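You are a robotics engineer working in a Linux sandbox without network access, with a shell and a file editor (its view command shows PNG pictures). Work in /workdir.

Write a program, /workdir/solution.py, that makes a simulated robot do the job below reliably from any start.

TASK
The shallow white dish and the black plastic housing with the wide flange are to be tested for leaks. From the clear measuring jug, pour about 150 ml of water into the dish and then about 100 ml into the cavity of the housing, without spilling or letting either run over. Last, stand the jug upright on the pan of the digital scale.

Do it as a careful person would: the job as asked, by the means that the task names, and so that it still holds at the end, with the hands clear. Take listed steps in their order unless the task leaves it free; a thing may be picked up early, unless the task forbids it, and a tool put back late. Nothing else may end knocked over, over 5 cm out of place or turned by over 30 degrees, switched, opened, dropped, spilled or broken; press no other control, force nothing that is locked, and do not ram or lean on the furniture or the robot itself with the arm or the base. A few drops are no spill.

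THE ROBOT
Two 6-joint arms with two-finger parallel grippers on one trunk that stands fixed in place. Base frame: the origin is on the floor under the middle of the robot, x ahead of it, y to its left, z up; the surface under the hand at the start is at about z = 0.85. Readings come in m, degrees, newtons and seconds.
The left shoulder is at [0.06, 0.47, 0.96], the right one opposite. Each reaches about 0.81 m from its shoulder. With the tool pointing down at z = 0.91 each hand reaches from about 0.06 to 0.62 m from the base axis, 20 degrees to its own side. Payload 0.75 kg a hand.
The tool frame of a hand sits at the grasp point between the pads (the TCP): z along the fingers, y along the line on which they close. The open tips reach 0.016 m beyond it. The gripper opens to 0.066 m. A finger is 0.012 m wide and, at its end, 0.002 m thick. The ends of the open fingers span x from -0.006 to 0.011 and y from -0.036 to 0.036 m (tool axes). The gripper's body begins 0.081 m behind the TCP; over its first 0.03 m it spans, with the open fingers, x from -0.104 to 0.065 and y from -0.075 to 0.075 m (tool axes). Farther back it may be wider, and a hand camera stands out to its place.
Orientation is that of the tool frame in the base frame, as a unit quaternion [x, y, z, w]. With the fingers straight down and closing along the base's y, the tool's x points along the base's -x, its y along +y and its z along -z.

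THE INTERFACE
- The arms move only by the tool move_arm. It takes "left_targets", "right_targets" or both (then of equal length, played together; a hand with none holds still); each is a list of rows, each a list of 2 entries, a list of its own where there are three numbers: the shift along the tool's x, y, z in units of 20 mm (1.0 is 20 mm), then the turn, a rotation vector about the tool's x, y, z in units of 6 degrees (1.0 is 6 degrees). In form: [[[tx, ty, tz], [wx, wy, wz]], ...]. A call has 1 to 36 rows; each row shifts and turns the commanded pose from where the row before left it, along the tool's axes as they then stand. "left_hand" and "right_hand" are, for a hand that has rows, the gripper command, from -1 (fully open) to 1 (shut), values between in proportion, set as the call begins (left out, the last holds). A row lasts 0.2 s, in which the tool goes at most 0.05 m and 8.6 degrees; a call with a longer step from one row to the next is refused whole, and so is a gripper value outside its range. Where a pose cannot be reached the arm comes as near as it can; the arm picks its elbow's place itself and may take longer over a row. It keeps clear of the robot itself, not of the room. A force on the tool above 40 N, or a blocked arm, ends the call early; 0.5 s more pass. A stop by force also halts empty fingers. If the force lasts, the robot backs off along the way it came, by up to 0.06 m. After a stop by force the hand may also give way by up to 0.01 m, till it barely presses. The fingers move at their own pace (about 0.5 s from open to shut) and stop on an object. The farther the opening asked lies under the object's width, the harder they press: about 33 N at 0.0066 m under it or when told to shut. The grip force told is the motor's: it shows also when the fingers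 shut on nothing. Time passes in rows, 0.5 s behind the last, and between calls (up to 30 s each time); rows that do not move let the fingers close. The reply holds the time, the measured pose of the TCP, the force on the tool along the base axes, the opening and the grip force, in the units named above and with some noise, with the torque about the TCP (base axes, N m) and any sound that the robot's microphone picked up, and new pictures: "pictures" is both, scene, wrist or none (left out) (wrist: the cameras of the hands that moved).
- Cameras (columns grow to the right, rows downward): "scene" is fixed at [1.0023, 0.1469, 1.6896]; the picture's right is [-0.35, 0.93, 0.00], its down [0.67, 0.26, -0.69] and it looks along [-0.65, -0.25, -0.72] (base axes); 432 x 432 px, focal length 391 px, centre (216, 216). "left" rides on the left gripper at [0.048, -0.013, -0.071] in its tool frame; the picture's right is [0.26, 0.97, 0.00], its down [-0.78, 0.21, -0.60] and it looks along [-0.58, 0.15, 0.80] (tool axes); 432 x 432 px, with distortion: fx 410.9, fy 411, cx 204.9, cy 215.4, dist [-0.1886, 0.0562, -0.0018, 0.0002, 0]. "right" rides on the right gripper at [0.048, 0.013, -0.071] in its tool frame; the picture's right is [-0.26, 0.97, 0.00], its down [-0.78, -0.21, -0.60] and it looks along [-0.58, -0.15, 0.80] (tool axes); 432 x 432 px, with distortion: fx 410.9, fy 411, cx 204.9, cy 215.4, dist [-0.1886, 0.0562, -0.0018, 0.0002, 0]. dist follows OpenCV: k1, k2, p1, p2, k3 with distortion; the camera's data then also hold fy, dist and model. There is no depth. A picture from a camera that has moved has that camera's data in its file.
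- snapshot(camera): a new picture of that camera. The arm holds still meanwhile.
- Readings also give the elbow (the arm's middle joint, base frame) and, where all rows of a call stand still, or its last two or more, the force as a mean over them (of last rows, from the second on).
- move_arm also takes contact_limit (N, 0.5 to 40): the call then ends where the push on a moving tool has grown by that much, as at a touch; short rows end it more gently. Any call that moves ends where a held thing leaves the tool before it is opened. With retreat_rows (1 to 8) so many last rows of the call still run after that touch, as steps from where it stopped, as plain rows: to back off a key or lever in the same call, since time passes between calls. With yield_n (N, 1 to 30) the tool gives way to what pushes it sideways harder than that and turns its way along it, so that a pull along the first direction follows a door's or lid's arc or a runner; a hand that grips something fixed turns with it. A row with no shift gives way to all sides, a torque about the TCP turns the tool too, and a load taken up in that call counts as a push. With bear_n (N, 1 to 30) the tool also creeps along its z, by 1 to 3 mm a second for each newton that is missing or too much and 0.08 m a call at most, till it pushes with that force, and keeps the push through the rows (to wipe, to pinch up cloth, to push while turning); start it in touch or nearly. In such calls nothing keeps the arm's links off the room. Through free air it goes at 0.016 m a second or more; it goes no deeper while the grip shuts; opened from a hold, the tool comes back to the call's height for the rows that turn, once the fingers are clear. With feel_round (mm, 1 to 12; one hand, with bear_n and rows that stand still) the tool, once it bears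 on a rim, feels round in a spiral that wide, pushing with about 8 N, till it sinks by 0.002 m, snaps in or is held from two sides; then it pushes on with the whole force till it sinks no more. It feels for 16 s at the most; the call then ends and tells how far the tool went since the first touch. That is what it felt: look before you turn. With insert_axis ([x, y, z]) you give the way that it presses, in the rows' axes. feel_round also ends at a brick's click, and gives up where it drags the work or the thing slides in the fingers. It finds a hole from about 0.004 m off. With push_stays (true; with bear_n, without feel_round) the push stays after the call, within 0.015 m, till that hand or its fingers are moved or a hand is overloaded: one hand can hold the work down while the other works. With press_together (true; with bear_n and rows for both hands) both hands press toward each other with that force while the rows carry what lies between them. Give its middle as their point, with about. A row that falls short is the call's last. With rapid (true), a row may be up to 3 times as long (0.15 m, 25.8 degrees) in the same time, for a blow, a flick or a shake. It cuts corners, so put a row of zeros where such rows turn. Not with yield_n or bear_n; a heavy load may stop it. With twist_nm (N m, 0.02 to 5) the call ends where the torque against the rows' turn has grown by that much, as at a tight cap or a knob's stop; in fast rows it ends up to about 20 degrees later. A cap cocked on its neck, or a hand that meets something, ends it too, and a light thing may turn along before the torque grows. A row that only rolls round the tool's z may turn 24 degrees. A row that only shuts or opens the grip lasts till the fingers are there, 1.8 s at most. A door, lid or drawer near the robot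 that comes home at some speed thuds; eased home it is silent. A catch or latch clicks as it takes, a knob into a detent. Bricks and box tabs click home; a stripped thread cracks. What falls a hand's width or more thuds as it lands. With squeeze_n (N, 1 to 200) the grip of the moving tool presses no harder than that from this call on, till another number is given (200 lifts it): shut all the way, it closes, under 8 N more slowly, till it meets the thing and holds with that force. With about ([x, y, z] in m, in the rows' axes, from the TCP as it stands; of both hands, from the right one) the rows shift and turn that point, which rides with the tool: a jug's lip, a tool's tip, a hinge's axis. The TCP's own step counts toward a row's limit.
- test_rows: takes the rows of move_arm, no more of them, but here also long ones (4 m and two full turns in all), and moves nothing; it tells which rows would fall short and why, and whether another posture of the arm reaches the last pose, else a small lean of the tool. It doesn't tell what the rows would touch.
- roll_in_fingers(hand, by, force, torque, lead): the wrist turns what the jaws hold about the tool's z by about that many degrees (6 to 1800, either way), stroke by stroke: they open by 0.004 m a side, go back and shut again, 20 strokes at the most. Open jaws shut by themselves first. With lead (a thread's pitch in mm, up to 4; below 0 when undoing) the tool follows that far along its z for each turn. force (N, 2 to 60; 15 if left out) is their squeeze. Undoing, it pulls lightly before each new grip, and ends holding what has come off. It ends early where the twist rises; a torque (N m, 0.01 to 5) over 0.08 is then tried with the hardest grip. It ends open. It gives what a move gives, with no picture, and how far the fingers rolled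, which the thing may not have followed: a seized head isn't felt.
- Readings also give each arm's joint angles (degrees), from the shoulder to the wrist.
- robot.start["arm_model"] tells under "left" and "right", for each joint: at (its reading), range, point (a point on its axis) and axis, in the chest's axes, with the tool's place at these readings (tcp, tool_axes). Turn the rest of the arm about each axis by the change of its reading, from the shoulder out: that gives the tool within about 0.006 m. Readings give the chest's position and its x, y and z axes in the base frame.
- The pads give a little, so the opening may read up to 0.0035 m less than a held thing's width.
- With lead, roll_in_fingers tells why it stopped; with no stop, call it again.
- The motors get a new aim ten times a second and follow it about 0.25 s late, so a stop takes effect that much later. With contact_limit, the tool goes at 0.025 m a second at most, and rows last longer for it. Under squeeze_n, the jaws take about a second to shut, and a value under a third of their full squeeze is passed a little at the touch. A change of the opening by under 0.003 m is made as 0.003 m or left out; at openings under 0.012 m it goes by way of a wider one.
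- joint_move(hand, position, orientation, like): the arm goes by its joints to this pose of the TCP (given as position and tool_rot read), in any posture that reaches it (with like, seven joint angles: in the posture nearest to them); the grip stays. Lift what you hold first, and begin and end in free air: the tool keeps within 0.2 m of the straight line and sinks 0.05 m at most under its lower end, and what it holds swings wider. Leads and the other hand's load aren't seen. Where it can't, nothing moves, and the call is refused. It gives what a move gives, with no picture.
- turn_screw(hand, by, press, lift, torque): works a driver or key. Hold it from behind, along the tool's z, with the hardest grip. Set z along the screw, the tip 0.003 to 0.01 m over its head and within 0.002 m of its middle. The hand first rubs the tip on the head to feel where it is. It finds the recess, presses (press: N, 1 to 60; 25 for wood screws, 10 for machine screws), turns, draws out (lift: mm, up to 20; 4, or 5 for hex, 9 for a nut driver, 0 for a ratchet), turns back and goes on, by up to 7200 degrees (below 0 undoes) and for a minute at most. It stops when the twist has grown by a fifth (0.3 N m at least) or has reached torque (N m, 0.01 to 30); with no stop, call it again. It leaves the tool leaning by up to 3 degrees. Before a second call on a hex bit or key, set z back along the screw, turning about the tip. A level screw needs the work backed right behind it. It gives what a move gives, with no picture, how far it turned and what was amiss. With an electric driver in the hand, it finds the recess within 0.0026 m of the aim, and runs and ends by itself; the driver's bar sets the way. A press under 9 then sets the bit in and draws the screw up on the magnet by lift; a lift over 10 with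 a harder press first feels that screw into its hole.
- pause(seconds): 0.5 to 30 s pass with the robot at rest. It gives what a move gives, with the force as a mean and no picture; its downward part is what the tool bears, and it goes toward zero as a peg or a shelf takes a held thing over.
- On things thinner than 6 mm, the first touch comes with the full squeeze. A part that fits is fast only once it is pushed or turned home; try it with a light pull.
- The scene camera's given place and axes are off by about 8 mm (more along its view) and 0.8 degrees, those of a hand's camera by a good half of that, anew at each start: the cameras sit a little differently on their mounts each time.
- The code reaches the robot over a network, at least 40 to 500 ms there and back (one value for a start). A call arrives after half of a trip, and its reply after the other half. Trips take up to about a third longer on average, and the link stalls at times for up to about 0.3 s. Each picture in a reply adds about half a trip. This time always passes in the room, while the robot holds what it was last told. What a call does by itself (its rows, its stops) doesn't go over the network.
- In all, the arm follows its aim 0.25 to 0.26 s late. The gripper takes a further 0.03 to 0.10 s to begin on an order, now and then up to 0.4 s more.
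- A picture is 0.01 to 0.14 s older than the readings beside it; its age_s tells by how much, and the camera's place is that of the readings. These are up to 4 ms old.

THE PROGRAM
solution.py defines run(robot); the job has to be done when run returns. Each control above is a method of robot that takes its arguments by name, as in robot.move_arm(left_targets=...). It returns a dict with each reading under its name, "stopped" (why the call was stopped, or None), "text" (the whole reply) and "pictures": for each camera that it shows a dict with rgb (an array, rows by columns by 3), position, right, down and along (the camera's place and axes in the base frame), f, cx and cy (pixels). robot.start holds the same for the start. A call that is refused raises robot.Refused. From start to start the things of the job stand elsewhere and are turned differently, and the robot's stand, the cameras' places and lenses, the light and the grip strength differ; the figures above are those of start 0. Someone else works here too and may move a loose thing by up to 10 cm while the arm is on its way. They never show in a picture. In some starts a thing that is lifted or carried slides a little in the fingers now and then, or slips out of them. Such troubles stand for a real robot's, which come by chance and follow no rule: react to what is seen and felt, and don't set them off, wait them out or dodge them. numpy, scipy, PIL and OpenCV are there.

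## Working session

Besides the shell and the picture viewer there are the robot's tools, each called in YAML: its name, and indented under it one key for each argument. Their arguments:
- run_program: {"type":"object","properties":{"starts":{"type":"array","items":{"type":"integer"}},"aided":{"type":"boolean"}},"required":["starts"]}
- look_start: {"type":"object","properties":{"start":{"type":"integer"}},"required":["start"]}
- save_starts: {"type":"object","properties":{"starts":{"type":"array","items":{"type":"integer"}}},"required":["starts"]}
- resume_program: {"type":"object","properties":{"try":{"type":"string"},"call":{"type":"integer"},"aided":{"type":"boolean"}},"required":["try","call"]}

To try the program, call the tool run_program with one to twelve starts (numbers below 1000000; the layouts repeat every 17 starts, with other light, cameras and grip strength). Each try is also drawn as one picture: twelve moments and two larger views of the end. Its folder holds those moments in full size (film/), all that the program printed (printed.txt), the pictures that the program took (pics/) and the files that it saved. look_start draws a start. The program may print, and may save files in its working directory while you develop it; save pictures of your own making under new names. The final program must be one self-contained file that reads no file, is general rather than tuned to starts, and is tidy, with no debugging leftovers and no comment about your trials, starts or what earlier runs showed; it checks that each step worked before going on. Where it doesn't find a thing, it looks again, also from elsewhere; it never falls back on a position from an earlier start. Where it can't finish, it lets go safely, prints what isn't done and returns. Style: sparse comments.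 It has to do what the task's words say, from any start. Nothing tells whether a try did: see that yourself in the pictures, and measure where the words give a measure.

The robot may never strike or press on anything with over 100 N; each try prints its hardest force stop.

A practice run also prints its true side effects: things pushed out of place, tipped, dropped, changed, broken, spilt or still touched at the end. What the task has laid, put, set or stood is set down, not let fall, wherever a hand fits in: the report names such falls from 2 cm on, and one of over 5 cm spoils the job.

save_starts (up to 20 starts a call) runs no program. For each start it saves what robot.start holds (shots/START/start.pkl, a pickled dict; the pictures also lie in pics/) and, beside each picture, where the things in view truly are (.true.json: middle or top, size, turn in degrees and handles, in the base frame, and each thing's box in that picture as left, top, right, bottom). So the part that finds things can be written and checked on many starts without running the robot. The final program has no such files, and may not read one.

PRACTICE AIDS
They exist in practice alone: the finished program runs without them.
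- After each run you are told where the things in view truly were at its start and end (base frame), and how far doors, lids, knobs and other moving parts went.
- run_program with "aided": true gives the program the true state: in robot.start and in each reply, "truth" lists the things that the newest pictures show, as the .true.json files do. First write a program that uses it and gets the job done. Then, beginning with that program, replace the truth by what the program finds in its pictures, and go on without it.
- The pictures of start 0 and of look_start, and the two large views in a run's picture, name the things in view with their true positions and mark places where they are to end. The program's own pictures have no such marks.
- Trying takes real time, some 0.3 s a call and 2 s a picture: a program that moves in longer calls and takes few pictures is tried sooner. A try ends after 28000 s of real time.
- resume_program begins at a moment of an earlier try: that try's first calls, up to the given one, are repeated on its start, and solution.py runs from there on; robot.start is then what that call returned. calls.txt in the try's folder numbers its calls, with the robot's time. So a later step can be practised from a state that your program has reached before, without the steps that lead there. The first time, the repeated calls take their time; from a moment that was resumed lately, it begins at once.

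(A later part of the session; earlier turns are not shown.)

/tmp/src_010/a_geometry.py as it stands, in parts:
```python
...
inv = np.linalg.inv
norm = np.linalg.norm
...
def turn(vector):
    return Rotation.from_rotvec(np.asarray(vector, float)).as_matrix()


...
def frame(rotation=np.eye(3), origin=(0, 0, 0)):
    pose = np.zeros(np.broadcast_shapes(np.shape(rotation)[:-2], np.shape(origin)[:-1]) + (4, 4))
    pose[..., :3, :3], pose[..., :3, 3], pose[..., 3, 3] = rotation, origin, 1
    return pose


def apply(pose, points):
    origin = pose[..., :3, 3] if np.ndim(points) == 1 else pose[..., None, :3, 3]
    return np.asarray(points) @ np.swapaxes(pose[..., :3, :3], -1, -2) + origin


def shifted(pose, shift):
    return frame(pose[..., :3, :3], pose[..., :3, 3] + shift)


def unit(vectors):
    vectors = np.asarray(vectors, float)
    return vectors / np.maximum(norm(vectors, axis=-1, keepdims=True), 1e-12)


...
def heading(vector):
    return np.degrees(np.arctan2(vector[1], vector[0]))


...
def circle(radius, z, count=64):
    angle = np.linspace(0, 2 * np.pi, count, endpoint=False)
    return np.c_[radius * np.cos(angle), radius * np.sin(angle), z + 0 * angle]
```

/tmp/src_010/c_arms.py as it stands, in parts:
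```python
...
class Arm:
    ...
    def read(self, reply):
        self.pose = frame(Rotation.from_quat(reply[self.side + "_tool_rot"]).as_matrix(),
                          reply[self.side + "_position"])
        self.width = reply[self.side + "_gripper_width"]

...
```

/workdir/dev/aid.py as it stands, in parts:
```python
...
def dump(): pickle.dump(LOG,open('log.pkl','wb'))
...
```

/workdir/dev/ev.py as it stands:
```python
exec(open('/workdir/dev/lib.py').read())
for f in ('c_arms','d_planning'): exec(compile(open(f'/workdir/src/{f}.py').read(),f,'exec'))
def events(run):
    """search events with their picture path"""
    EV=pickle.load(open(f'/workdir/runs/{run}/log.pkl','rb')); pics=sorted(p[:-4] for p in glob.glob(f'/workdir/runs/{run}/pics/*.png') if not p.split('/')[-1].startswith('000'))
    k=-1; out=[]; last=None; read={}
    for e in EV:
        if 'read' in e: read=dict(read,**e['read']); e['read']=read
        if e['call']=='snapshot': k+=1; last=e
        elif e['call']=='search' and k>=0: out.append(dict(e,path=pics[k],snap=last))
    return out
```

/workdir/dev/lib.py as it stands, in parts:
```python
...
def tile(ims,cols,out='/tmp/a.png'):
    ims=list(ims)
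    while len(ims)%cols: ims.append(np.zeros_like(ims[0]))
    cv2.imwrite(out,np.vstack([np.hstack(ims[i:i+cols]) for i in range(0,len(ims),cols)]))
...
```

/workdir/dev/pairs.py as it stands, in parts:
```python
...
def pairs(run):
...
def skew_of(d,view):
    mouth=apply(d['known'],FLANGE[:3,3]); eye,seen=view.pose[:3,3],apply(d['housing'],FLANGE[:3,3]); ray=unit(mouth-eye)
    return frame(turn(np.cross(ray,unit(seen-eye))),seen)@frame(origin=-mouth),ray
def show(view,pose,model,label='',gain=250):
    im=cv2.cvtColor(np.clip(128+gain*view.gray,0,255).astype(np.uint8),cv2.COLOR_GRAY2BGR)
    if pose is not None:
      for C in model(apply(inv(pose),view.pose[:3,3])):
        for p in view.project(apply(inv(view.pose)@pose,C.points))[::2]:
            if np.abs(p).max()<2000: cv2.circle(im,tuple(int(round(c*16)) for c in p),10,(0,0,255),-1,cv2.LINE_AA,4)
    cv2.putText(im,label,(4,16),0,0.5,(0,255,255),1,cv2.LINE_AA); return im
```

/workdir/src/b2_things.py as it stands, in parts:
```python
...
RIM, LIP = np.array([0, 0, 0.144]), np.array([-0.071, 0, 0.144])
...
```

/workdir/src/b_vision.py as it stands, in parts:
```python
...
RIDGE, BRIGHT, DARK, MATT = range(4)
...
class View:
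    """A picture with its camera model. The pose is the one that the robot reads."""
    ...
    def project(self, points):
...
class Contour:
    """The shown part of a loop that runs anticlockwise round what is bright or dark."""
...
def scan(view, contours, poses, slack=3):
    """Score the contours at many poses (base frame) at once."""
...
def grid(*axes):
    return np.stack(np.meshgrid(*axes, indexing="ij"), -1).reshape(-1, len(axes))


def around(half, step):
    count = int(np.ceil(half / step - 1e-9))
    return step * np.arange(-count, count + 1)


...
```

View /tmp/a.png

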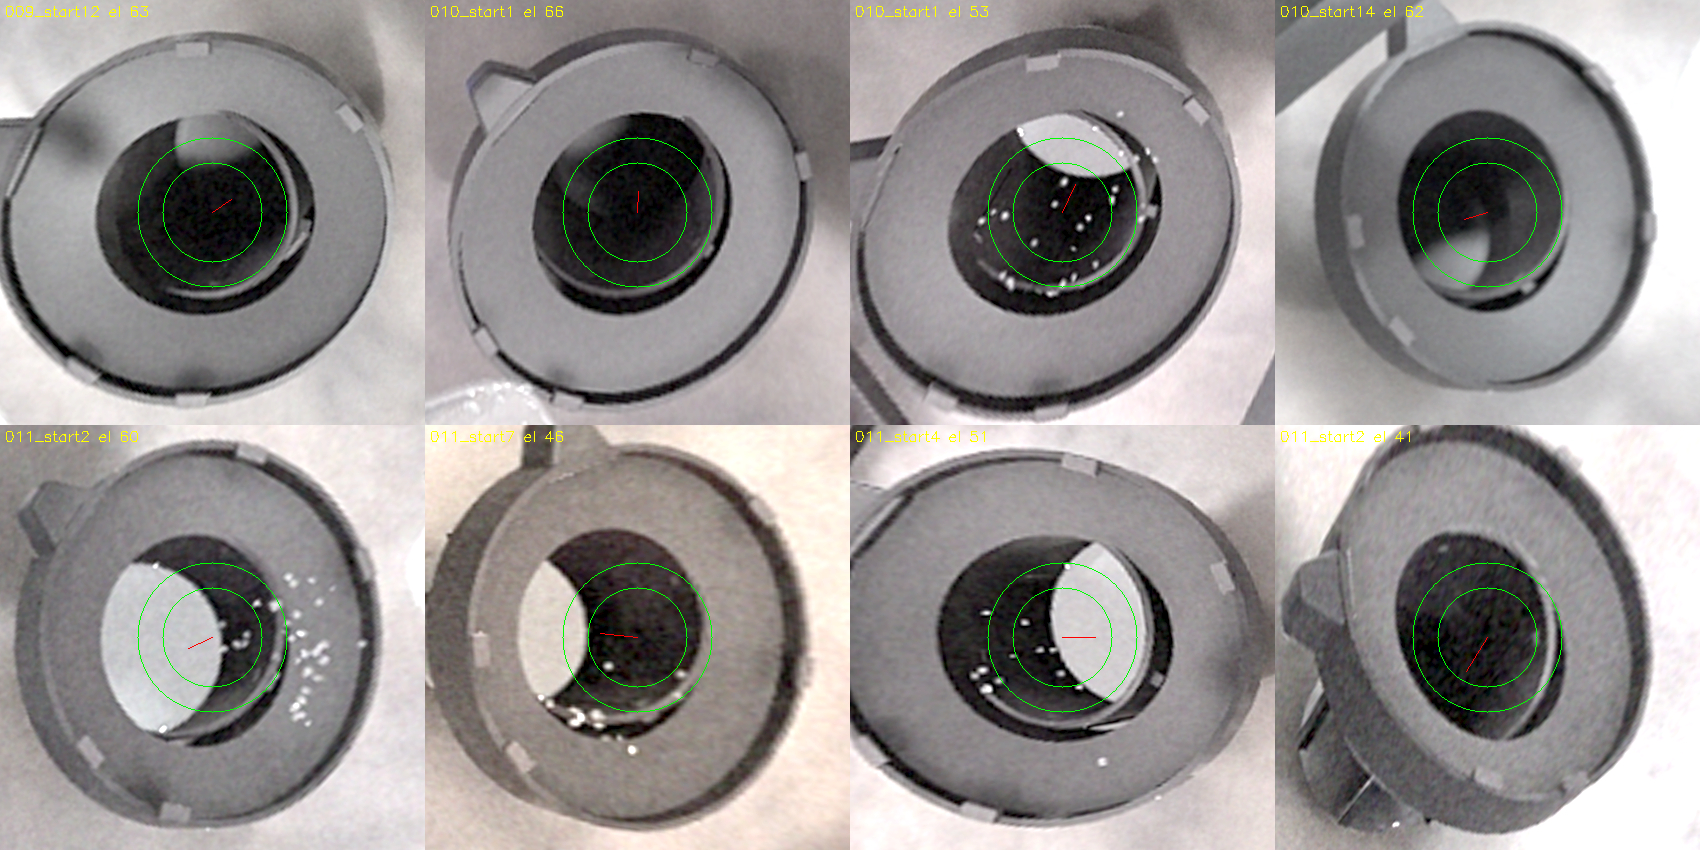

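```bash
cd /workdir; cat > /tmp/p2.py <<'E'
exec(open('/workdir/dev/pairs.py').read())
np.set_printoptions(precision=0)
UP=np.array([0,0,1.])
Z0,PW=float(sys.argv[1]),float(sys.argv[2])
FINE=circle(1,0,180); SP=0.0116*np.exp(-(np.arccos(-FINE[:,0])/0.3)**2)
SHELL=np.vstack([FINE*(0.0505+0.0639*z+SP*np.clip((z-Z0)/(0.144-Z0),0,1)**PW)[:,None]+[0,0,z] for z in np.linspace(0.144,0.03,58)])
def underside(eye,down):
    ahead=unit(LIP-eye); low=unit(down-ahead*(down@ahead))
    rays=(SHELL-eye); rays=rays*norm(LIP-eye)/(rays@ahead)[:,None]
    u,v=rays@np.cross(low,ahead),rays@low
    columns=np.rint(u/0.002).astype(int)
    order=np.lexsort((-v,columns)); pick=order[np.unique(columns[order],return_index=True)[1]]
    flat=gaussian_filter1d(rays[pick],0.8,axis=0,mode='nearest')+eye
    slope=np.abs(np.gradient(v[pick])/0.002)
    shown=(norm(flat-LIP,axis=1)<0.075)&(slope<2.2); shown[[0,1,-2,-1]]=False
    return Contour(flat[::-1],BRIGHT,0.05,shown[::-1])
def moved_only(low,high,point):
    a,b=(v.project(apply(inv(v.pose),point)) for v in (low,high))
    view=View(low.picture,low.camera); M=np.float32(np.c_[np.eye(2),a-b])
    view.gray=low.gray-cv2.warpAffine(high.gray,M,high.gray.shape[::-1],flags=cv2.INTER_CUBIC,borderMode=cv2.BORDER_REPLICATE)
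    return view
def find_lip(view,guess,half):
    eye=view.pose[:3,3]; best=[]
    shifts=grid(around(half,0.0015),around(half,0.0015),[0]); shifts=shifts[norm(shifts,axis=1)<half]@view.pose[:3,:3].T
    pivot=frame(origin=LIP)
    for a,b,c in grid(*[(-5,0,5)]*3):
        pose=guess@pivot@frame(turn(np.radians([a,b,c])))@inv(pivot)
        C=underside(apply(inv(pose),eye),-pose[2,:3])
        sc=scan(view,[C],shifted(pose,shifts),1)-0.0003*(a*a+b*b+c*c); best.append((sc,pose,C))
    S=np.array([b[0] for b in best]); i,k=np.unravel_index(S.argmax(),S.shape)
    rival=S.max(0)[norm(shifts-shifts[k],axis=1)>0.01].max()
    return shifted(best[i][1],shifts[k]),best[i][2],S[i,k],rival
ims=[];out=[]
for run in ('011_start2','011_start5','011_start7','011_start4'):
  for d in pairs(run):
    lo=int(d['jugs'][1][2,3]<d['jugs'][0][2,3]); V=[vw(p) for p in d['paths']]; sk,ray=skew_of(d,V[lo]); J=d['jugs'][lo]
    view=moved_only(V[lo],V[1-lo],apply(sk@J,LIP)); t=time.time()
    pose,C,s,rival=find_lip(view,sk@J,0.05)
    e=apply(inv(sk)@pose,LIP)-apply(J,LIP); r=unit(apply(J,LIP)-apply(inv(sk),view.pose[:3,3])); m=e-d['true']; side=unit(np.cross(r,UP)); 
    print(run,d['n'],'front %.2f s %.2f rival %.2f'%(-r@J[:3,2],s,rival),'right %.0f up %.0f'%(1000*m@side,1000*m@np.cross(side,r)),'az %.0f el %.0f'%(heading(r),-np.degrees(np.arcsin(r[2]))),'%.1fs'%(time.time()-t))
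    im=show(view,pose,lambda eye:[C]); c=view.project(apply(inv(view.pose)@pose,LIP)).astype(int).clip(100,331)
    im=cv2.resize(im[c[1]-100:c[1]+50,c[0]-100:c[0]+100],None,fx=1.5,fy=1.5); cv2.putText(im,'%s n%d s%.2f'%(run[9:],d['n'],s),(4,16),0,0.5,(0,255,255),1); ims.append(im)
    out.append(dict(d,lo=lo,pose=pose,s=s,rival=rival))
tile(ims,6); pickle.dump(out,open('/tmp/lips.pkl','wb'))
E
python /tmp/p2.py 0.1 1.5
```

```text
011_start2 107 front 0.99 s 0.61 rival 0.52 right -4 up 30 az 59 el 36 0.7s
011_start2 112 front 0.86 s 0.67 rival 0.56 right -15 up 38 az 74 el 60 0.6s
011_start2 118 front 0.73 s 0.62 rival 0.56 right -1 up 32 az 103 el 37 0.5s
011_start2 124 front 0.86 s 0.60 rival 0.51 right -2 up 31 az 13 el 35 0.6s
011_start2 147 front 0.82 s 0.59 rival 0.58 right -17 up 27 az 71 el 59 0.7s
011_start2 168 front 0.74 s 0.54 rival 0.54 right -3 up 14 az 71 el 59 0.7s
011_start5 151 front 0.91 s 0.67 rival 0.48 right 19 up 22 az 59 el 36 0.6s
011_start5 157 front 0.51 s 0.64 rival 0.62 right 8 up 15 az 104 el 37 0.5s
011_start5 169 front 0.91 s 0.64 rival 0.44 right 23 up 22 az 59 el 36 0.6s
011_start5 175 front 0.51 s 0.65 rival 0.61 right 7 up 16 az 104 el 37 0.4s
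011_start5 198 front 0.49 s 0.66 rival 0.65 right 19 up 24 az 104 el 38 0.5s
011_start5 249 front 0.46 s 0.62 rival 0.62 right 45 up 18 az 102 el 39 0.5s
011_start5 269 front 0.47 s 0.65 rival 0.64 right 46 up 27 az 102 el 41 0.5s
011_start7 106 front 0.99 s 0.51 rival 0.43 right -23 up 16 az 89 el 43 0.7s
011_start7 112 front 0.80 s 0.58 rival 0.56 right -11 up 39 az 45 el 35 0.5s
011_start7 124 front 0.99 s 0.52 rival 0.41 right -18 up 16 az 90 el 43 0.7s
011_start7 130 front 0.80 s 0.57 rival 0.55 right -8 up 18 az 45 el 34 0.5s
011_start7 142 front 0.97 s 0.50 rival 0.47 right -15 up 16 az 75 el 43 0.6s
011_start7 148 front 0.66 s 0.60 rival 0.58 right -21 up 23 az 30 el 34 0.5s
011_start7 199 front 0.59 s 0.63 rival 0.62 right -4 up 23 az 29 el 34 0.5s
011_start7 205 front 0.91 s 0.51 rival 0.45 right -32 up 11 az 73 el 44 0.6s
011_start4 108 front 0.96 s 0.66 rival 0.56 right -4 up 33 az 44 el 37 0.6s
011_start4 114 front 0.81 s 0.57 rival 0.53 right -4 up 36 az 104 el 37 0.6s
011_start4 119 front 0.92 s 0.63 rival 0.56 right -10 up 39 az 76 el 52 0.7s
011_start4 144 front 0.87 s 0.47 rival 0.46 right -10 up 22 az 74 el 52 0.7s
011_start4 167 front 0.80 s 0.38 rival 0.34 right 35 up 31 az 74 el 52 0.7s
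011_start4 173 front 0.90 s 0.53 rival 0.52 right 18 up 42 az 45 el 39 0.7s
```

View /tmp/a.png

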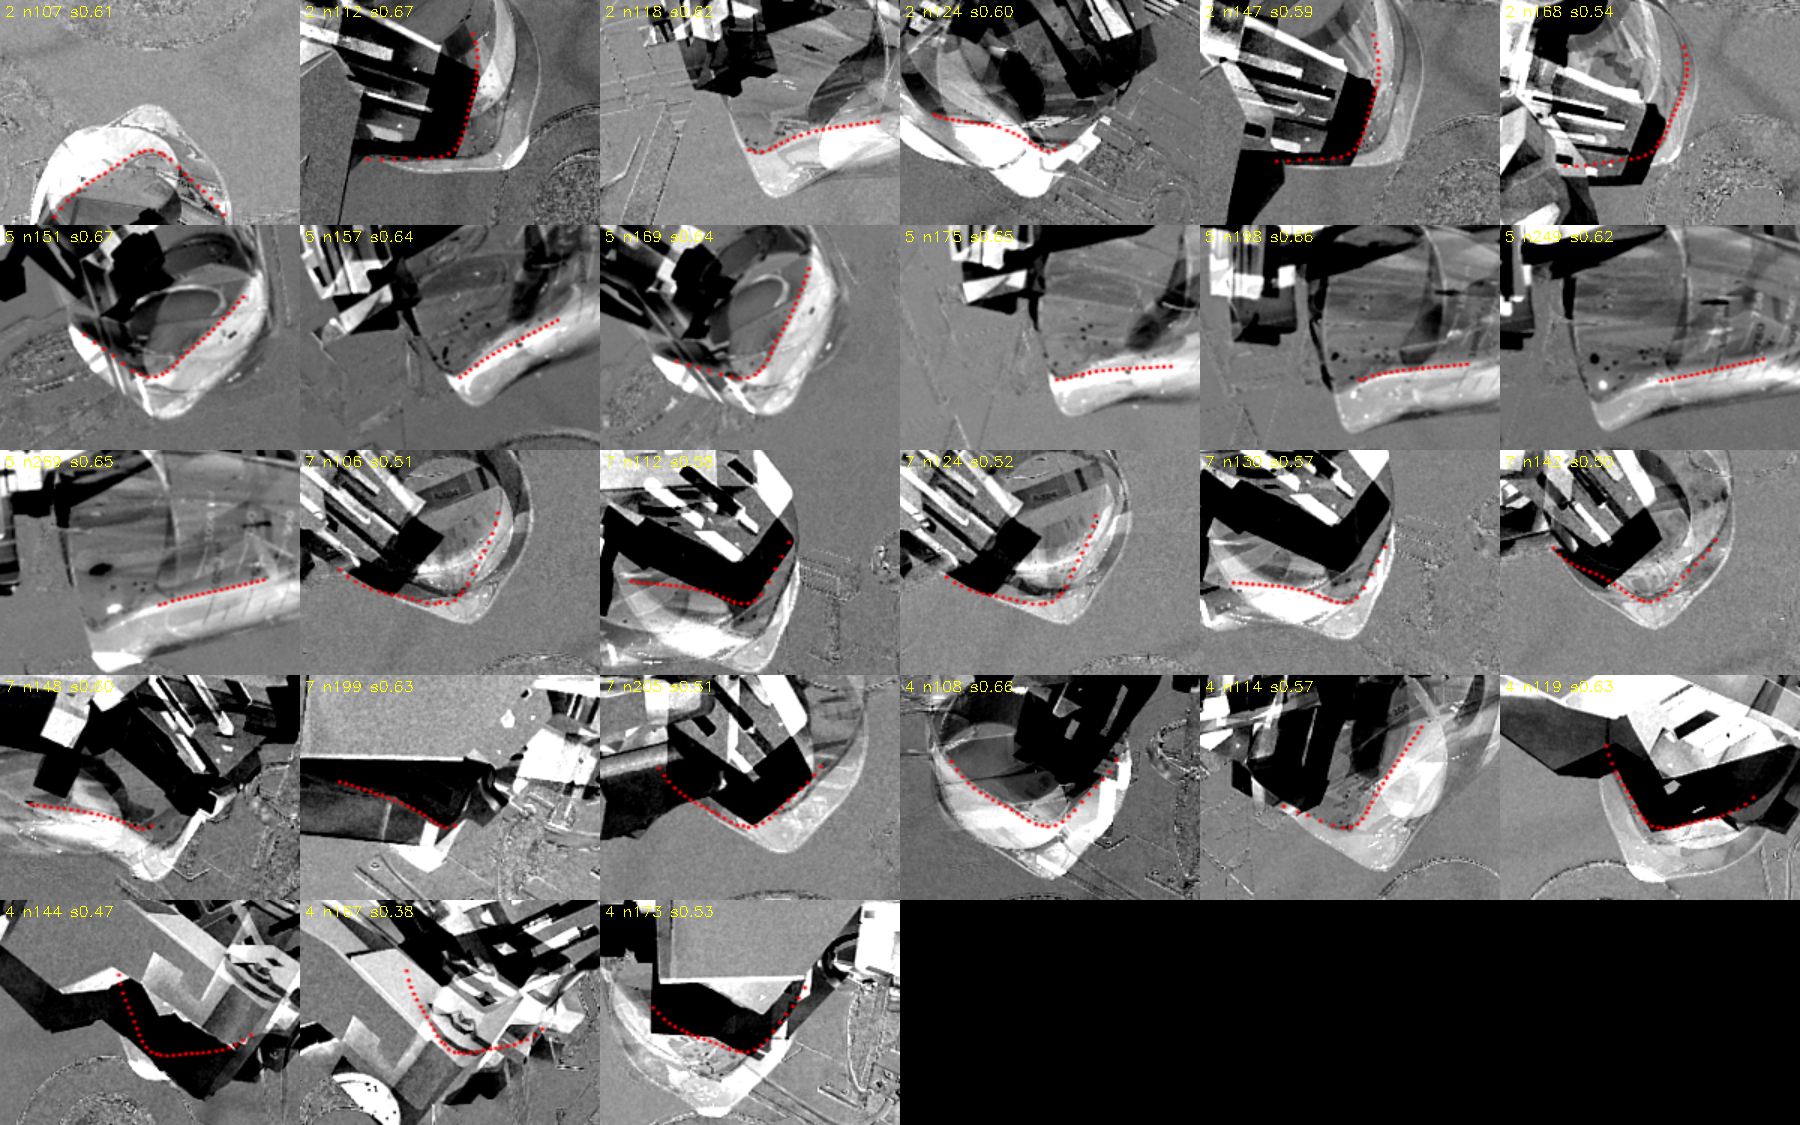

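```bash
cd /workdir; sed -i 's/Contour(flat\[::-1\],BRIGHT,0.05,shown\[::-1\])/Contour(flat,BRIGHT,0.05,shown)/; s/slope<2.2/slope<4/' /tmp/p2.py; python /tmp/p2.py 0.1 1.5
```

```text
011_start2 107 front 0.99 s 0.62 rival 0.46 right -2 up 2 az 59 el 36 0.7s
011_start2 112 front 0.86 s 0.63 rival 0.48 right -1 up 1 az 74 el 60 0.7s
011_start2 118 front 0.73 s 0.64 rival 0.56 right 1 up 4 az 103 el 37 0.6s
011_start2 124 front 0.86 s 0.68 rival 0.56 right -5 up 2 az 13 el 35 0.6s
011_start2 147 front 0.82 s 0.55 rival 0.55 right -24 up 47 az 71 el 59 0.6s
011_start2 168 front 0.74 s 0.56 rival 0.50 right -4 up 29 az 71 el 59 0.7s
011_start5 151 front 0.91 s 0.66 rival 0.41 right 19 up -5 az 59 el 36 0.6s
011_start5 157 front 0.51 s 0.64 rival 0.64 right 6 up -7 az 104 el 37 0.5s
011_start5 169 front 0.91 s 0.65 rival 0.38 right 22 up -5 az 59 el 36 0.6s
011_start5 175 front 0.51 s 0.64 rival 0.63 right 5 up 9 az 104 el 37 0.5s
011_start5 198 front 0.49 s 0.66 rival 0.65 right 20 up -4 az 104 el 38 0.5s
011_start5 249 front 0.46 s 0.66 rival 0.66 right 53 up -3 az 102 el 39 0.5s
011_start5 269 front 0.47 s 0.65 rival 0.64 right 42 up 1 az 102 el 41 0.5s
011_start7 106 front 0.99 s 0.54 rival 0.51 right -11 up -1 az 89 el 43 0.6s
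011_start7 112 front 0.80 s 0.66 rival 0.56 right -7 up -3 az 45 el 35 0.5s
011_start7 124 front 0.99 s 0.53 rival 0.49 right -8 up 0 az 90 el 43 0.7s
011_start7 130 front 0.80 s 0.61 rival 0.58 right -8 up -4 az 45 el 34 0.6s
011_start7 142 front 0.97 s 0.60 rival 0.49 right -9 up -1 az 75 el 43 0.7s
011_start7 148 front 0.66 s 0.65 rival 0.63 right -35 up 4 az 30 el 34 0.6s
011_start7 199 front 0.59 s 0.56 rival 0.47 right -11 up 48 az 29 el 34 0.5s
011_start7 205 front 0.91 s 0.60 rival 0.49 right -9 up -6 az 73 el 44 0.7s
011_start4 108 front 0.96 s 0.69 rival 0.57 right -4 up 2 az 44 el 37 0.7s
011_start4 114 front 0.81 s 0.54 rival 0.43 right -4 up 3 az 104 el 37 0.6s
011_start4 119 front 0.92 s 0.67 rival 0.42 right -8 up 2 az 76 el 52 0.7s
011_start4 144 front 0.87 s 0.36 rival 0.30 right 4 up 33 az 74 el 52 0.7s
011_start4 167 front 0.80 s 0.36 rival 0.33 right -14 up 42 az 74 el 52 0.8s
011_start4 173 front 0.90 s 0.65 rival 0.42 right -3 up 0 az 45 el 39 0.7s
```

View /tmp/a.png

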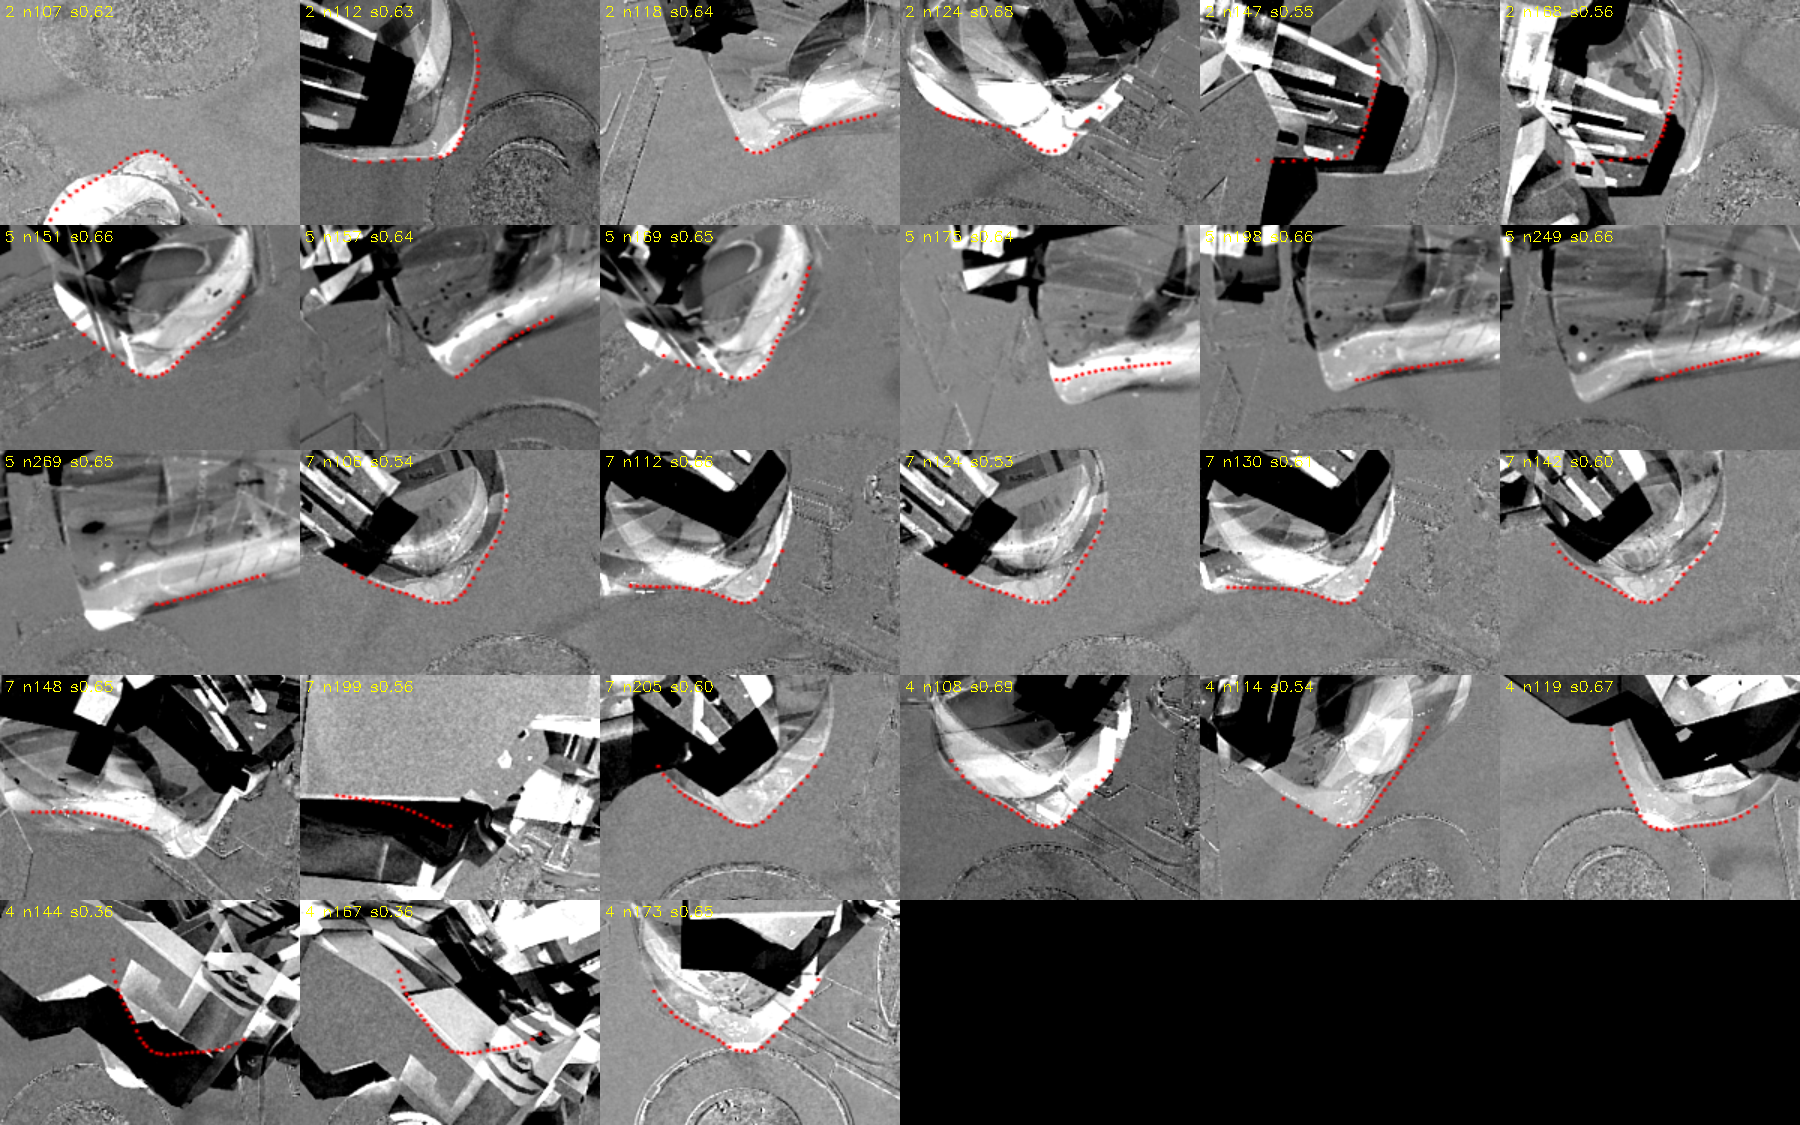

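```bash
cd /workdir; wc -l src/*.py dev/*.py; cat src/a_geometry.py src/b_vision.py
```

```text
   111 src/a_geometry.py
   177 src/b2_things.py
   222 src/b_vision.py
   102 src/c_arms.py
   195 src/d_planning.py
   618 src/e_job.py
    46 dev/aid.py
    14 dev/allposts.py
    86 dev/base.py
    59 dev/calj.py
    68 dev/calj2.py
    35 dev/cam.py
    23 dev/e1.py
    24 dev/e2.py
    33 dev/e3.py
    25 dev/e4.py
    25 dev/e5.py
    81 dev/e6.py
    11 dev/ev.py
    71 dev/fake.py
    34 dev/joint.py
    21 dev/lcd.py
    33 dev/lib.py
     9 dev/lipv.py
    97 dev/log.py
    13 dev/mont.py
    22 dev/pairs.py
     5 dev/sub.py
    34 dev/weigh.py
  2294 total
"""Pour 150 ml into the dish and 100 ml into the housing, then stand the jug on the scale."""
from dataclasses import dataclass

import cv2
import numpy as np
from scipy.ndimage import gaussian_filter1d, map_coordinates
from scipy.spatial.transform import Rotation

inv = np.linalg.inv
norm = np.linalg.norm

TABLE = 0.85


# ---------------------------------------------------------------- geometry

def turn(vector):
    return Rotation.from_rotvec(np.asarray(vector, float)).as_matrix()


def turn_of(rotation):
    return Rotation.from_matrix(rotation).as_rotvec()


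def about_axis(axis, degrees):
    c, s = np.cos(np.radians(degrees)), np.sin(np.radians(degrees))
    i, j = (axis + 1) % 3, (axis + 2) % 3
    rotation = np.zeros(np.shape(degrees) + (3, 3))
    rotation[..., axis, axis] = 1
    rotation[..., i, i], rotation[..., i, j], rotation[..., j, i], rotation[..., j, j] = c, -s, s, c
    return rotation


def rot_x(degrees):
    return about_axis(0, degrees)


def rot_y(degrees):
    return about_axis(1, degrees)


def rot_z(degrees):
    return about_axis(2, degrees)


def frame(rotation=np.eye(3), origin=(0, 0, 0)):
    pose = np.zeros(np.broadcast_shapes(np.shape(rotation)[:-2], np.shape(origin)[:-1]) + (4, 4))
    pose[..., :3, :3], pose[..., :3, 3], pose[..., 3, 3] = rotation, origin, 1
    return pose


def apply(pose, points):
    origin = pose[..., :3, 3] if np.ndim(points) == 1 else pose[..., None, :3, 3]
    return np.asarray(points) @ np.swapaxes(pose[..., :3, :3], -1, -2) + origin


def shifted(pose, shift):
    return frame(pose[..., :3, :3], pose[..., :3, 3] + shift)


def unit(vectors):
    vectors = np.asarray(vectors, float)
    return vectors / np.maximum(norm(vectors, axis=-1, keepdims=True), 1e-12)


def wrap(degrees):
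    return (degrees + 180) % 360 - 180


def heading(vector):
    return np.degrees(np.arctan2(vector[1], vector[0]))


def toward(degrees):
    return rot_z(degrees)[..., 0]


def angle_between(a, b):
    return np.degrees(np.arccos(np.clip(unit(a) @ unit(b), -1, 1)))


def distance(a, b):
    """Shift (m) and turn (degrees) between two poses."""
    return norm(a[:3, 3] - b[:3, 3]), np.degrees(norm(turn_of(a[:3, :3].T @ b[:3, :3])))


def blend(a, b, share):
    share = np.asarray(share)[..., None]
    rotation = a[:3, :3] @ turn(share * turn_of(a[:3, :3].T @ b[:3, :3]))
    return frame(rotation, a[:3, 3] + share * (b[:3, 3] - a[:3, 3]))


def mean_pose(poses):
    poses = np.array(poses)
    return frame(Rotation.from_matrix(poses[:, :3, :3]).mean().as_matrix(), poses[:, :3, 3].mean(0))


def tilt_of(pose):
    return angle_between(pose[:3, 2], [0, 0, 1])


def camera_axes(right, down, along):
    u, _, vt = np.linalg.svd(np.array([right, down, along], float).T)
    return u @ vt


def circle(radius, z, count=64):
    angle = np.linspace(0, 2 * np.pi, count, endpoint=False)
    return np.c_[radius * np.cos(angle), radius * np.sin(angle), z + 0 * angle]


# ---------------------------------------------------------------- pictures

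# Contours: a bright line, or the edge of something bright, dark, or bright apart from thin glints.
RIDGE, BRIGHT, DARK, MATT = range(4)
DIRECTIONS = 16

# Where a hand's open fingers stand in its own picture.
FINGERS = {
    "right": [[(0, 215), (70, 165), (95, 215), (60, 432), (0, 432)],
              [(335, 105), (432, 120), (432, 370), (335, 165)]],
    "left": [[(0, 120), (85, 98), (85, 160), (0, 340)],
             [(345, 160), (432, 222), (432, 432), (360, 432), (320, 205)]],
}


class View:
    """A picture with its camera model. The pose is the one that the robot reads."""

    def __init__(self, picture, camera, shrink=1):
        self.picture, self.camera = picture, camera
        self.pose = frame(camera_axes(picture["right"], picture["down"], picture["along"]),
                          picture["position"])
        self.focal = np.array([picture["f"], picture.get("fy", picture["f"])]) / shrink
        self.centre = np.array([picture["cx"], picture["cy"]]) / shrink - 0.5
        self.dist = np.asarray(picture.get("dist", np.zeros(5)), float)
        gray = np.asarray(picture["rgb"], np.float32).mean(2)
        gray = cv2.resize(gray, None, fx=1 / shrink, fy=1 / shrink,
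                          interpolation=cv2.INTER_AREA if shrink >= 1 else cv2.INTER_LINEAR)
        self.gray = np.log(gray + 0.25 * np.median(gray) + 3)
        self.matt = cv2.morphologyEx(self.gray, cv2.MORPH_OPEN, disc(2))
        self.free = np.zeros(gray.shape, np.uint8)
        self.free[3:-3, 3:-3] = 1
        for outline in FINGERS.get(camera, []):
            cv2.fillPoly(self.free, [np.divide(outline, shrink).astype(np.int32)], 0)
        self._strips, self._maps = {}, {}

    def scaled(self, pixel, away):
        """The picture resampled so that a pixel is about that wide at that distance."""
        wanted = pixel * self.picture["f"] / away
        return View(self.picture, self.camera, min((0.5, 0.75, 1, 1.5, 2), key=lambda k: abs(np.log(k / wanted))))

    def without(self, other):
        """The picture less another from the same place, so that only what has moved shows."""
        view = View(self.picture, self.camera)
        view.gray = self.gray - other.gray
        return view

    def project(self, points):
        depth = np.maximum(points[..., 2], 1e-3)
        x, y = points[..., 0] / depth, points[..., 1] / depth
        r2 = np.minimum(x * x + y * y, 1.5)
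        k1, k2, p1, p2, k3 = self.dist
        gain = 1 + r2 * (k1 + r2 * (k2 + r2 * k3))
        return np.stack([x * gain + 2 * p1 * x * y + p2 * (r2 + 2 * x * x),
                         y * gain + p1 * (r2 + 2 * y * y) + 2 * p2 * x * y], -1) * self.focal + self.centre

    def pixels(self, uv):
        """Rows, columns and whether the scene can be seen there."""
        height, width = self.free.shape
        col = np.clip(np.rint(uv[..., 0]), 0, width - 1).astype(int)
        row = np.clip(np.rint(uv[..., 1]), 0, height - 1).astype(int)
        return row, col, self.free[row, col] > 0

    def outline(self, points, tangents):
        """Picture points, tangents and outward normals of a loop given in camera axes."""
        uv = self.project(points)
        along = unit(self.project(points + 1e-4 * tangents) - uv)
        return uv, along, np.stack([-along[..., 1], along[..., 0]], -1)

    def strip(self, direction, offset):
        """Brightness averaged along a short line that lies offset pixels out in that direction."""
        if direction >= DIRECTIONS // 2:
            direction, offset = direction - DIRECTIONS // 2, -offset
        if (direction, offset) not in self._strips:
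            y, x = np.mgrid[-6:7, -6:7].astype(np.float32)
            c, s = toward(360 * direction / DIRECTIONS)[:2]
            kernel = np.exp(-0.5 * ((c * x + s * y - offset) / 0.9) ** 2 - 0.5 * ((c * y - s * x) / 2.8) ** 2)
            self._strips[direction, offset] = cv2.filter2D(self.gray, -1, kernel / kernel.sum())
        return self._strips[direction, offset]

    def evidence(self, kind, contrast, slack):
        """For each direction, how much each pixel looks like a contour of that kind."""
        if (kind, contrast, slack) not in self._maps:
            if kind == RIDGE:
                maps = [self.strip(d, 0) - np.maximum(self.strip(d, -3), self.strip(d, 3)) for d in range(DIRECTIONS)]
            else:
                maps = [polarised(self.strip(d, -1.5) - self.strip(d, 1.5), kind) for d in range(DIRECTIONS)]
            maps = np.maximum(maps, 0)
            maps = np.maximum(maps - np.roll(maps, DIRECTIONS // 4, 0), 0) * (maps >= 0.75 * maps.max(0))
            maps = maps / (maps + contrast)
            maps = np.array([cv2.dilate(m, disc(slack)) for m in maps])
            self._maps[kind, contrast, slack] = maps - cv2.blur(maps.mean(0), (21, 21))
        return self._maps[kind, contrast, slack]


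def disc(radius):
    return cv2.getStructuringElement(cv2.MORPH_ELLIPSE, (2 * radius + 1,) * 2)


def polarised(step, kind):
    return -step if kind == DARK else step


class Contour:
    """The shown part of a loop that runs anticlockwise round what is bright or dark."""

    def __init__(self, loop, kind, contrast, shown=slice(None)):
        self.points = loop[shown]
        self.tangents = unit(np.roll(loop, -1, 0) - np.roll(loop, 1, 0))[shown]
        self.kind, self.contrast = kind, contrast


def scan(view, contours, poses, slack=3):
    """Score the contours at many poses (base frame) at once."""
    if len(poses) > 8000:
        return np.concatenate([scan(view, contours, poses[i:i + 8000], slack) for i in range(0, len(poses), 8000)])
    poses = (inv(view.pose) @ poses).astype(np.float32)
    total, seen, whole = 0, 0, 0
    for contour in contours:
        uv, _, normal = view.outline(apply(poses, contour.points),
                                     contour.tangents @ np.swapaxes(poses[..., :3, :3], -1, -2))
        direction = np.rint(np.arctan2(normal[..., 1], normal[..., 0]) * DIRECTIONS / (2 * np.pi))
        row, col, visible = view.pixels(uv)
        value = view.evidence(contour.kind, contour.contrast, slack)[direction.astype(int) % DIRECTIONS, row, col]
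        total, seen, whole = total + (value * visible).sum(-1), seen + visible.sum(-1), whole + len(contour.points)
    return 2 * total / (seen + whole)


def match(view, contour, pose, reach):
    """The nearest fitting edge along each point's normal: place, normal, trust, visibility, offset."""
    uv, along, normal = view.outline(apply(pose, contour.points), contour.tangents @ pose[:3, :3].T)
    offsets = np.arange(-reach - 6, reach + 6.01, 0.5)
    grid = (uv[:, None, None] + offsets[None, :, None, None] * normal[:, None, None]
            + np.arange(-2.5, 2.6, 1.25)[None, None, :, None] * along[:, None, None])
    picture = view.matt if contour.kind == MATT else view.gray
    profile = map_coordinates(picture, [grid[..., 1], grid[..., 0]], order=1, mode="nearest").mean(2)
    if contour.kind == RIDGE:
        profile = gaussian_filter1d(profile, 1.8, axis=1)
        contrast = profile - np.maximum(np.roll(profile, 7, 1), np.roll(profile, -7, 1))
        sharp = 2 * profile - np.roll(profile, 4, 1) - np.roll(profile, -4, 1)
    else:
        sharp = contrast = polarised(-5 * gaussian_filter1d(profile, 1.8, axis=1, order=1), contour.kind)
    peak = (sharp >= np.roll(sharp, 1, 1)) & (sharp > np.roll(sharp, -1, 1)) & (np.abs(offsets) <= reach)
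    strength = np.maximum(contrast, 0) * peak
    strength = strength / (strength + contour.contrast)
    best = np.argmax(strength * np.exp(-0.4 * (offsets / reach) ** 2), 1).clip(1, len(offsets) - 2)
    index = np.arange(len(uv))
    before, at, after = (sharp[index, best + k] for k in (-1, 0, 1))
    offset = offsets[best] + np.clip(0.25 * (after - before) / np.maximum(2 * at - before - after, 1e-9), -0.25, 0.25)
    visible = view.pixels(uv)[2]
    trust = np.clip((strength[index, best] - 0.2) / 0.3, 0, 1) * visible
    return uv + offset[:, None] * normal, normal, trust, visible, offset


@dataclass
class Sighting:
    """A fitted thing. Its pose is in the base frame as the camera's own arm reads it."""
    view: View
    pose: np.ndarray
    shape: np.ndarray
    support: np.ndarray
    seen: np.ndarray

    @property
    def quality(self):
        return np.mean(self.support) * np.sqrt(self.seen[0])


def refine(view, model, pose, prior, tilt_sd, height_sd=0.05, yaw_sd=30.0, shape=(), shape_sd=(),
           reaches=(6, 4, 3, 2, 1.5), tolerance=1.1):
    """Fit the pose and the shape numbers of model(eye, *shape) to the picture's edges."""
    to_camera = inv(view.pose)
    shape = first = np.array(shape, float)
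    sd = np.r_[np.radians([tilt_sd, tilt_sd, yaw_sd]), 0.05, 0.05, height_sd, shape_sd]

    def moved(step):
        return frame(turn(step[:3]) @ pose[:3, :3], pose[:3, 3] + step[3:6]), shape + step[6:]

    for reach in reaches:
        eye = apply(inv(pose), view.pose[:3, 3])
        contours = model(eye, *shape)
        found = [match(view, contour, to_camera @ pose, reach) for contour in contours]
        targets, normals, weights = (np.concatenate([f[k] for f in found]) for k in range(3))

        def misfit(step):
            at, numbers = moved(step)
            points = np.vstack([c.points for c in (model(eye, *numbers) if step[6:].any() else contours)])
            return np.sum((view.project(apply(to_camera @ at, points)) - targets) * normals, 1)

        step = np.zeros(len(sd))
        error = misfit(step)
        slopes = np.array([(misfit(1e-5 * axis) - error) / 1e-5 for axis in np.eye(len(sd))]).T
        strain = np.r_[turn_of(pose[:3, :3] @ prior[:3, :3].T), pose[:3, 3] - prior[:3, 3], shape - first]
        for softness in (1.0, 0.6, 0.4, 0.3, 0.3):
            robust = weights / (1 + ((error + slopes @ step) / (softness * reach + 0.3)) ** 2) ** 2
            information = slopes.T @ (robust[:, None] * slopes) + np.diag(sd ** -2.0)
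            step = -np.linalg.solve(information, slopes.T @ (robust * error) + strain / sd ** 2)
        pose, shape = moved(step)
    support, seen = [], []
    for contour in model(apply(inv(pose), view.pose[:3, 3]), *shape):
        _, _, trust, visible, offset = match(view, contour, to_camera @ pose, tolerance + 1.5)
        support.append(trust @ (np.abs(offset) < tolerance) / max(visible.sum(), 1))
        seen.append(visible.sum() / max(len(visible), 1))
    return Sighting(view, pose, shape, np.array(support), np.array(seen))


def grid(*axes):
    return np.stack(np.meshgrid(*axes, indexing="ij"), -1).reshape(-1, len(axes))


def around(half, step):
    count = int(np.ceil(half / step - 1e-9))
    return step * np.arange(-count, count + 1)


def peaks(scores, places, count, apart):
    """Indices of the best scores that lie apart from each other."""
    scores, chosen = scores.copy(), []
    while len(chosen) < count and np.isfinite(scores.max()):
        chosen.append(np.argmax(scores))
        scores[norm(places - places[chosen[-1]], axis=1) < apart] = -np.inf
    return chosen
```

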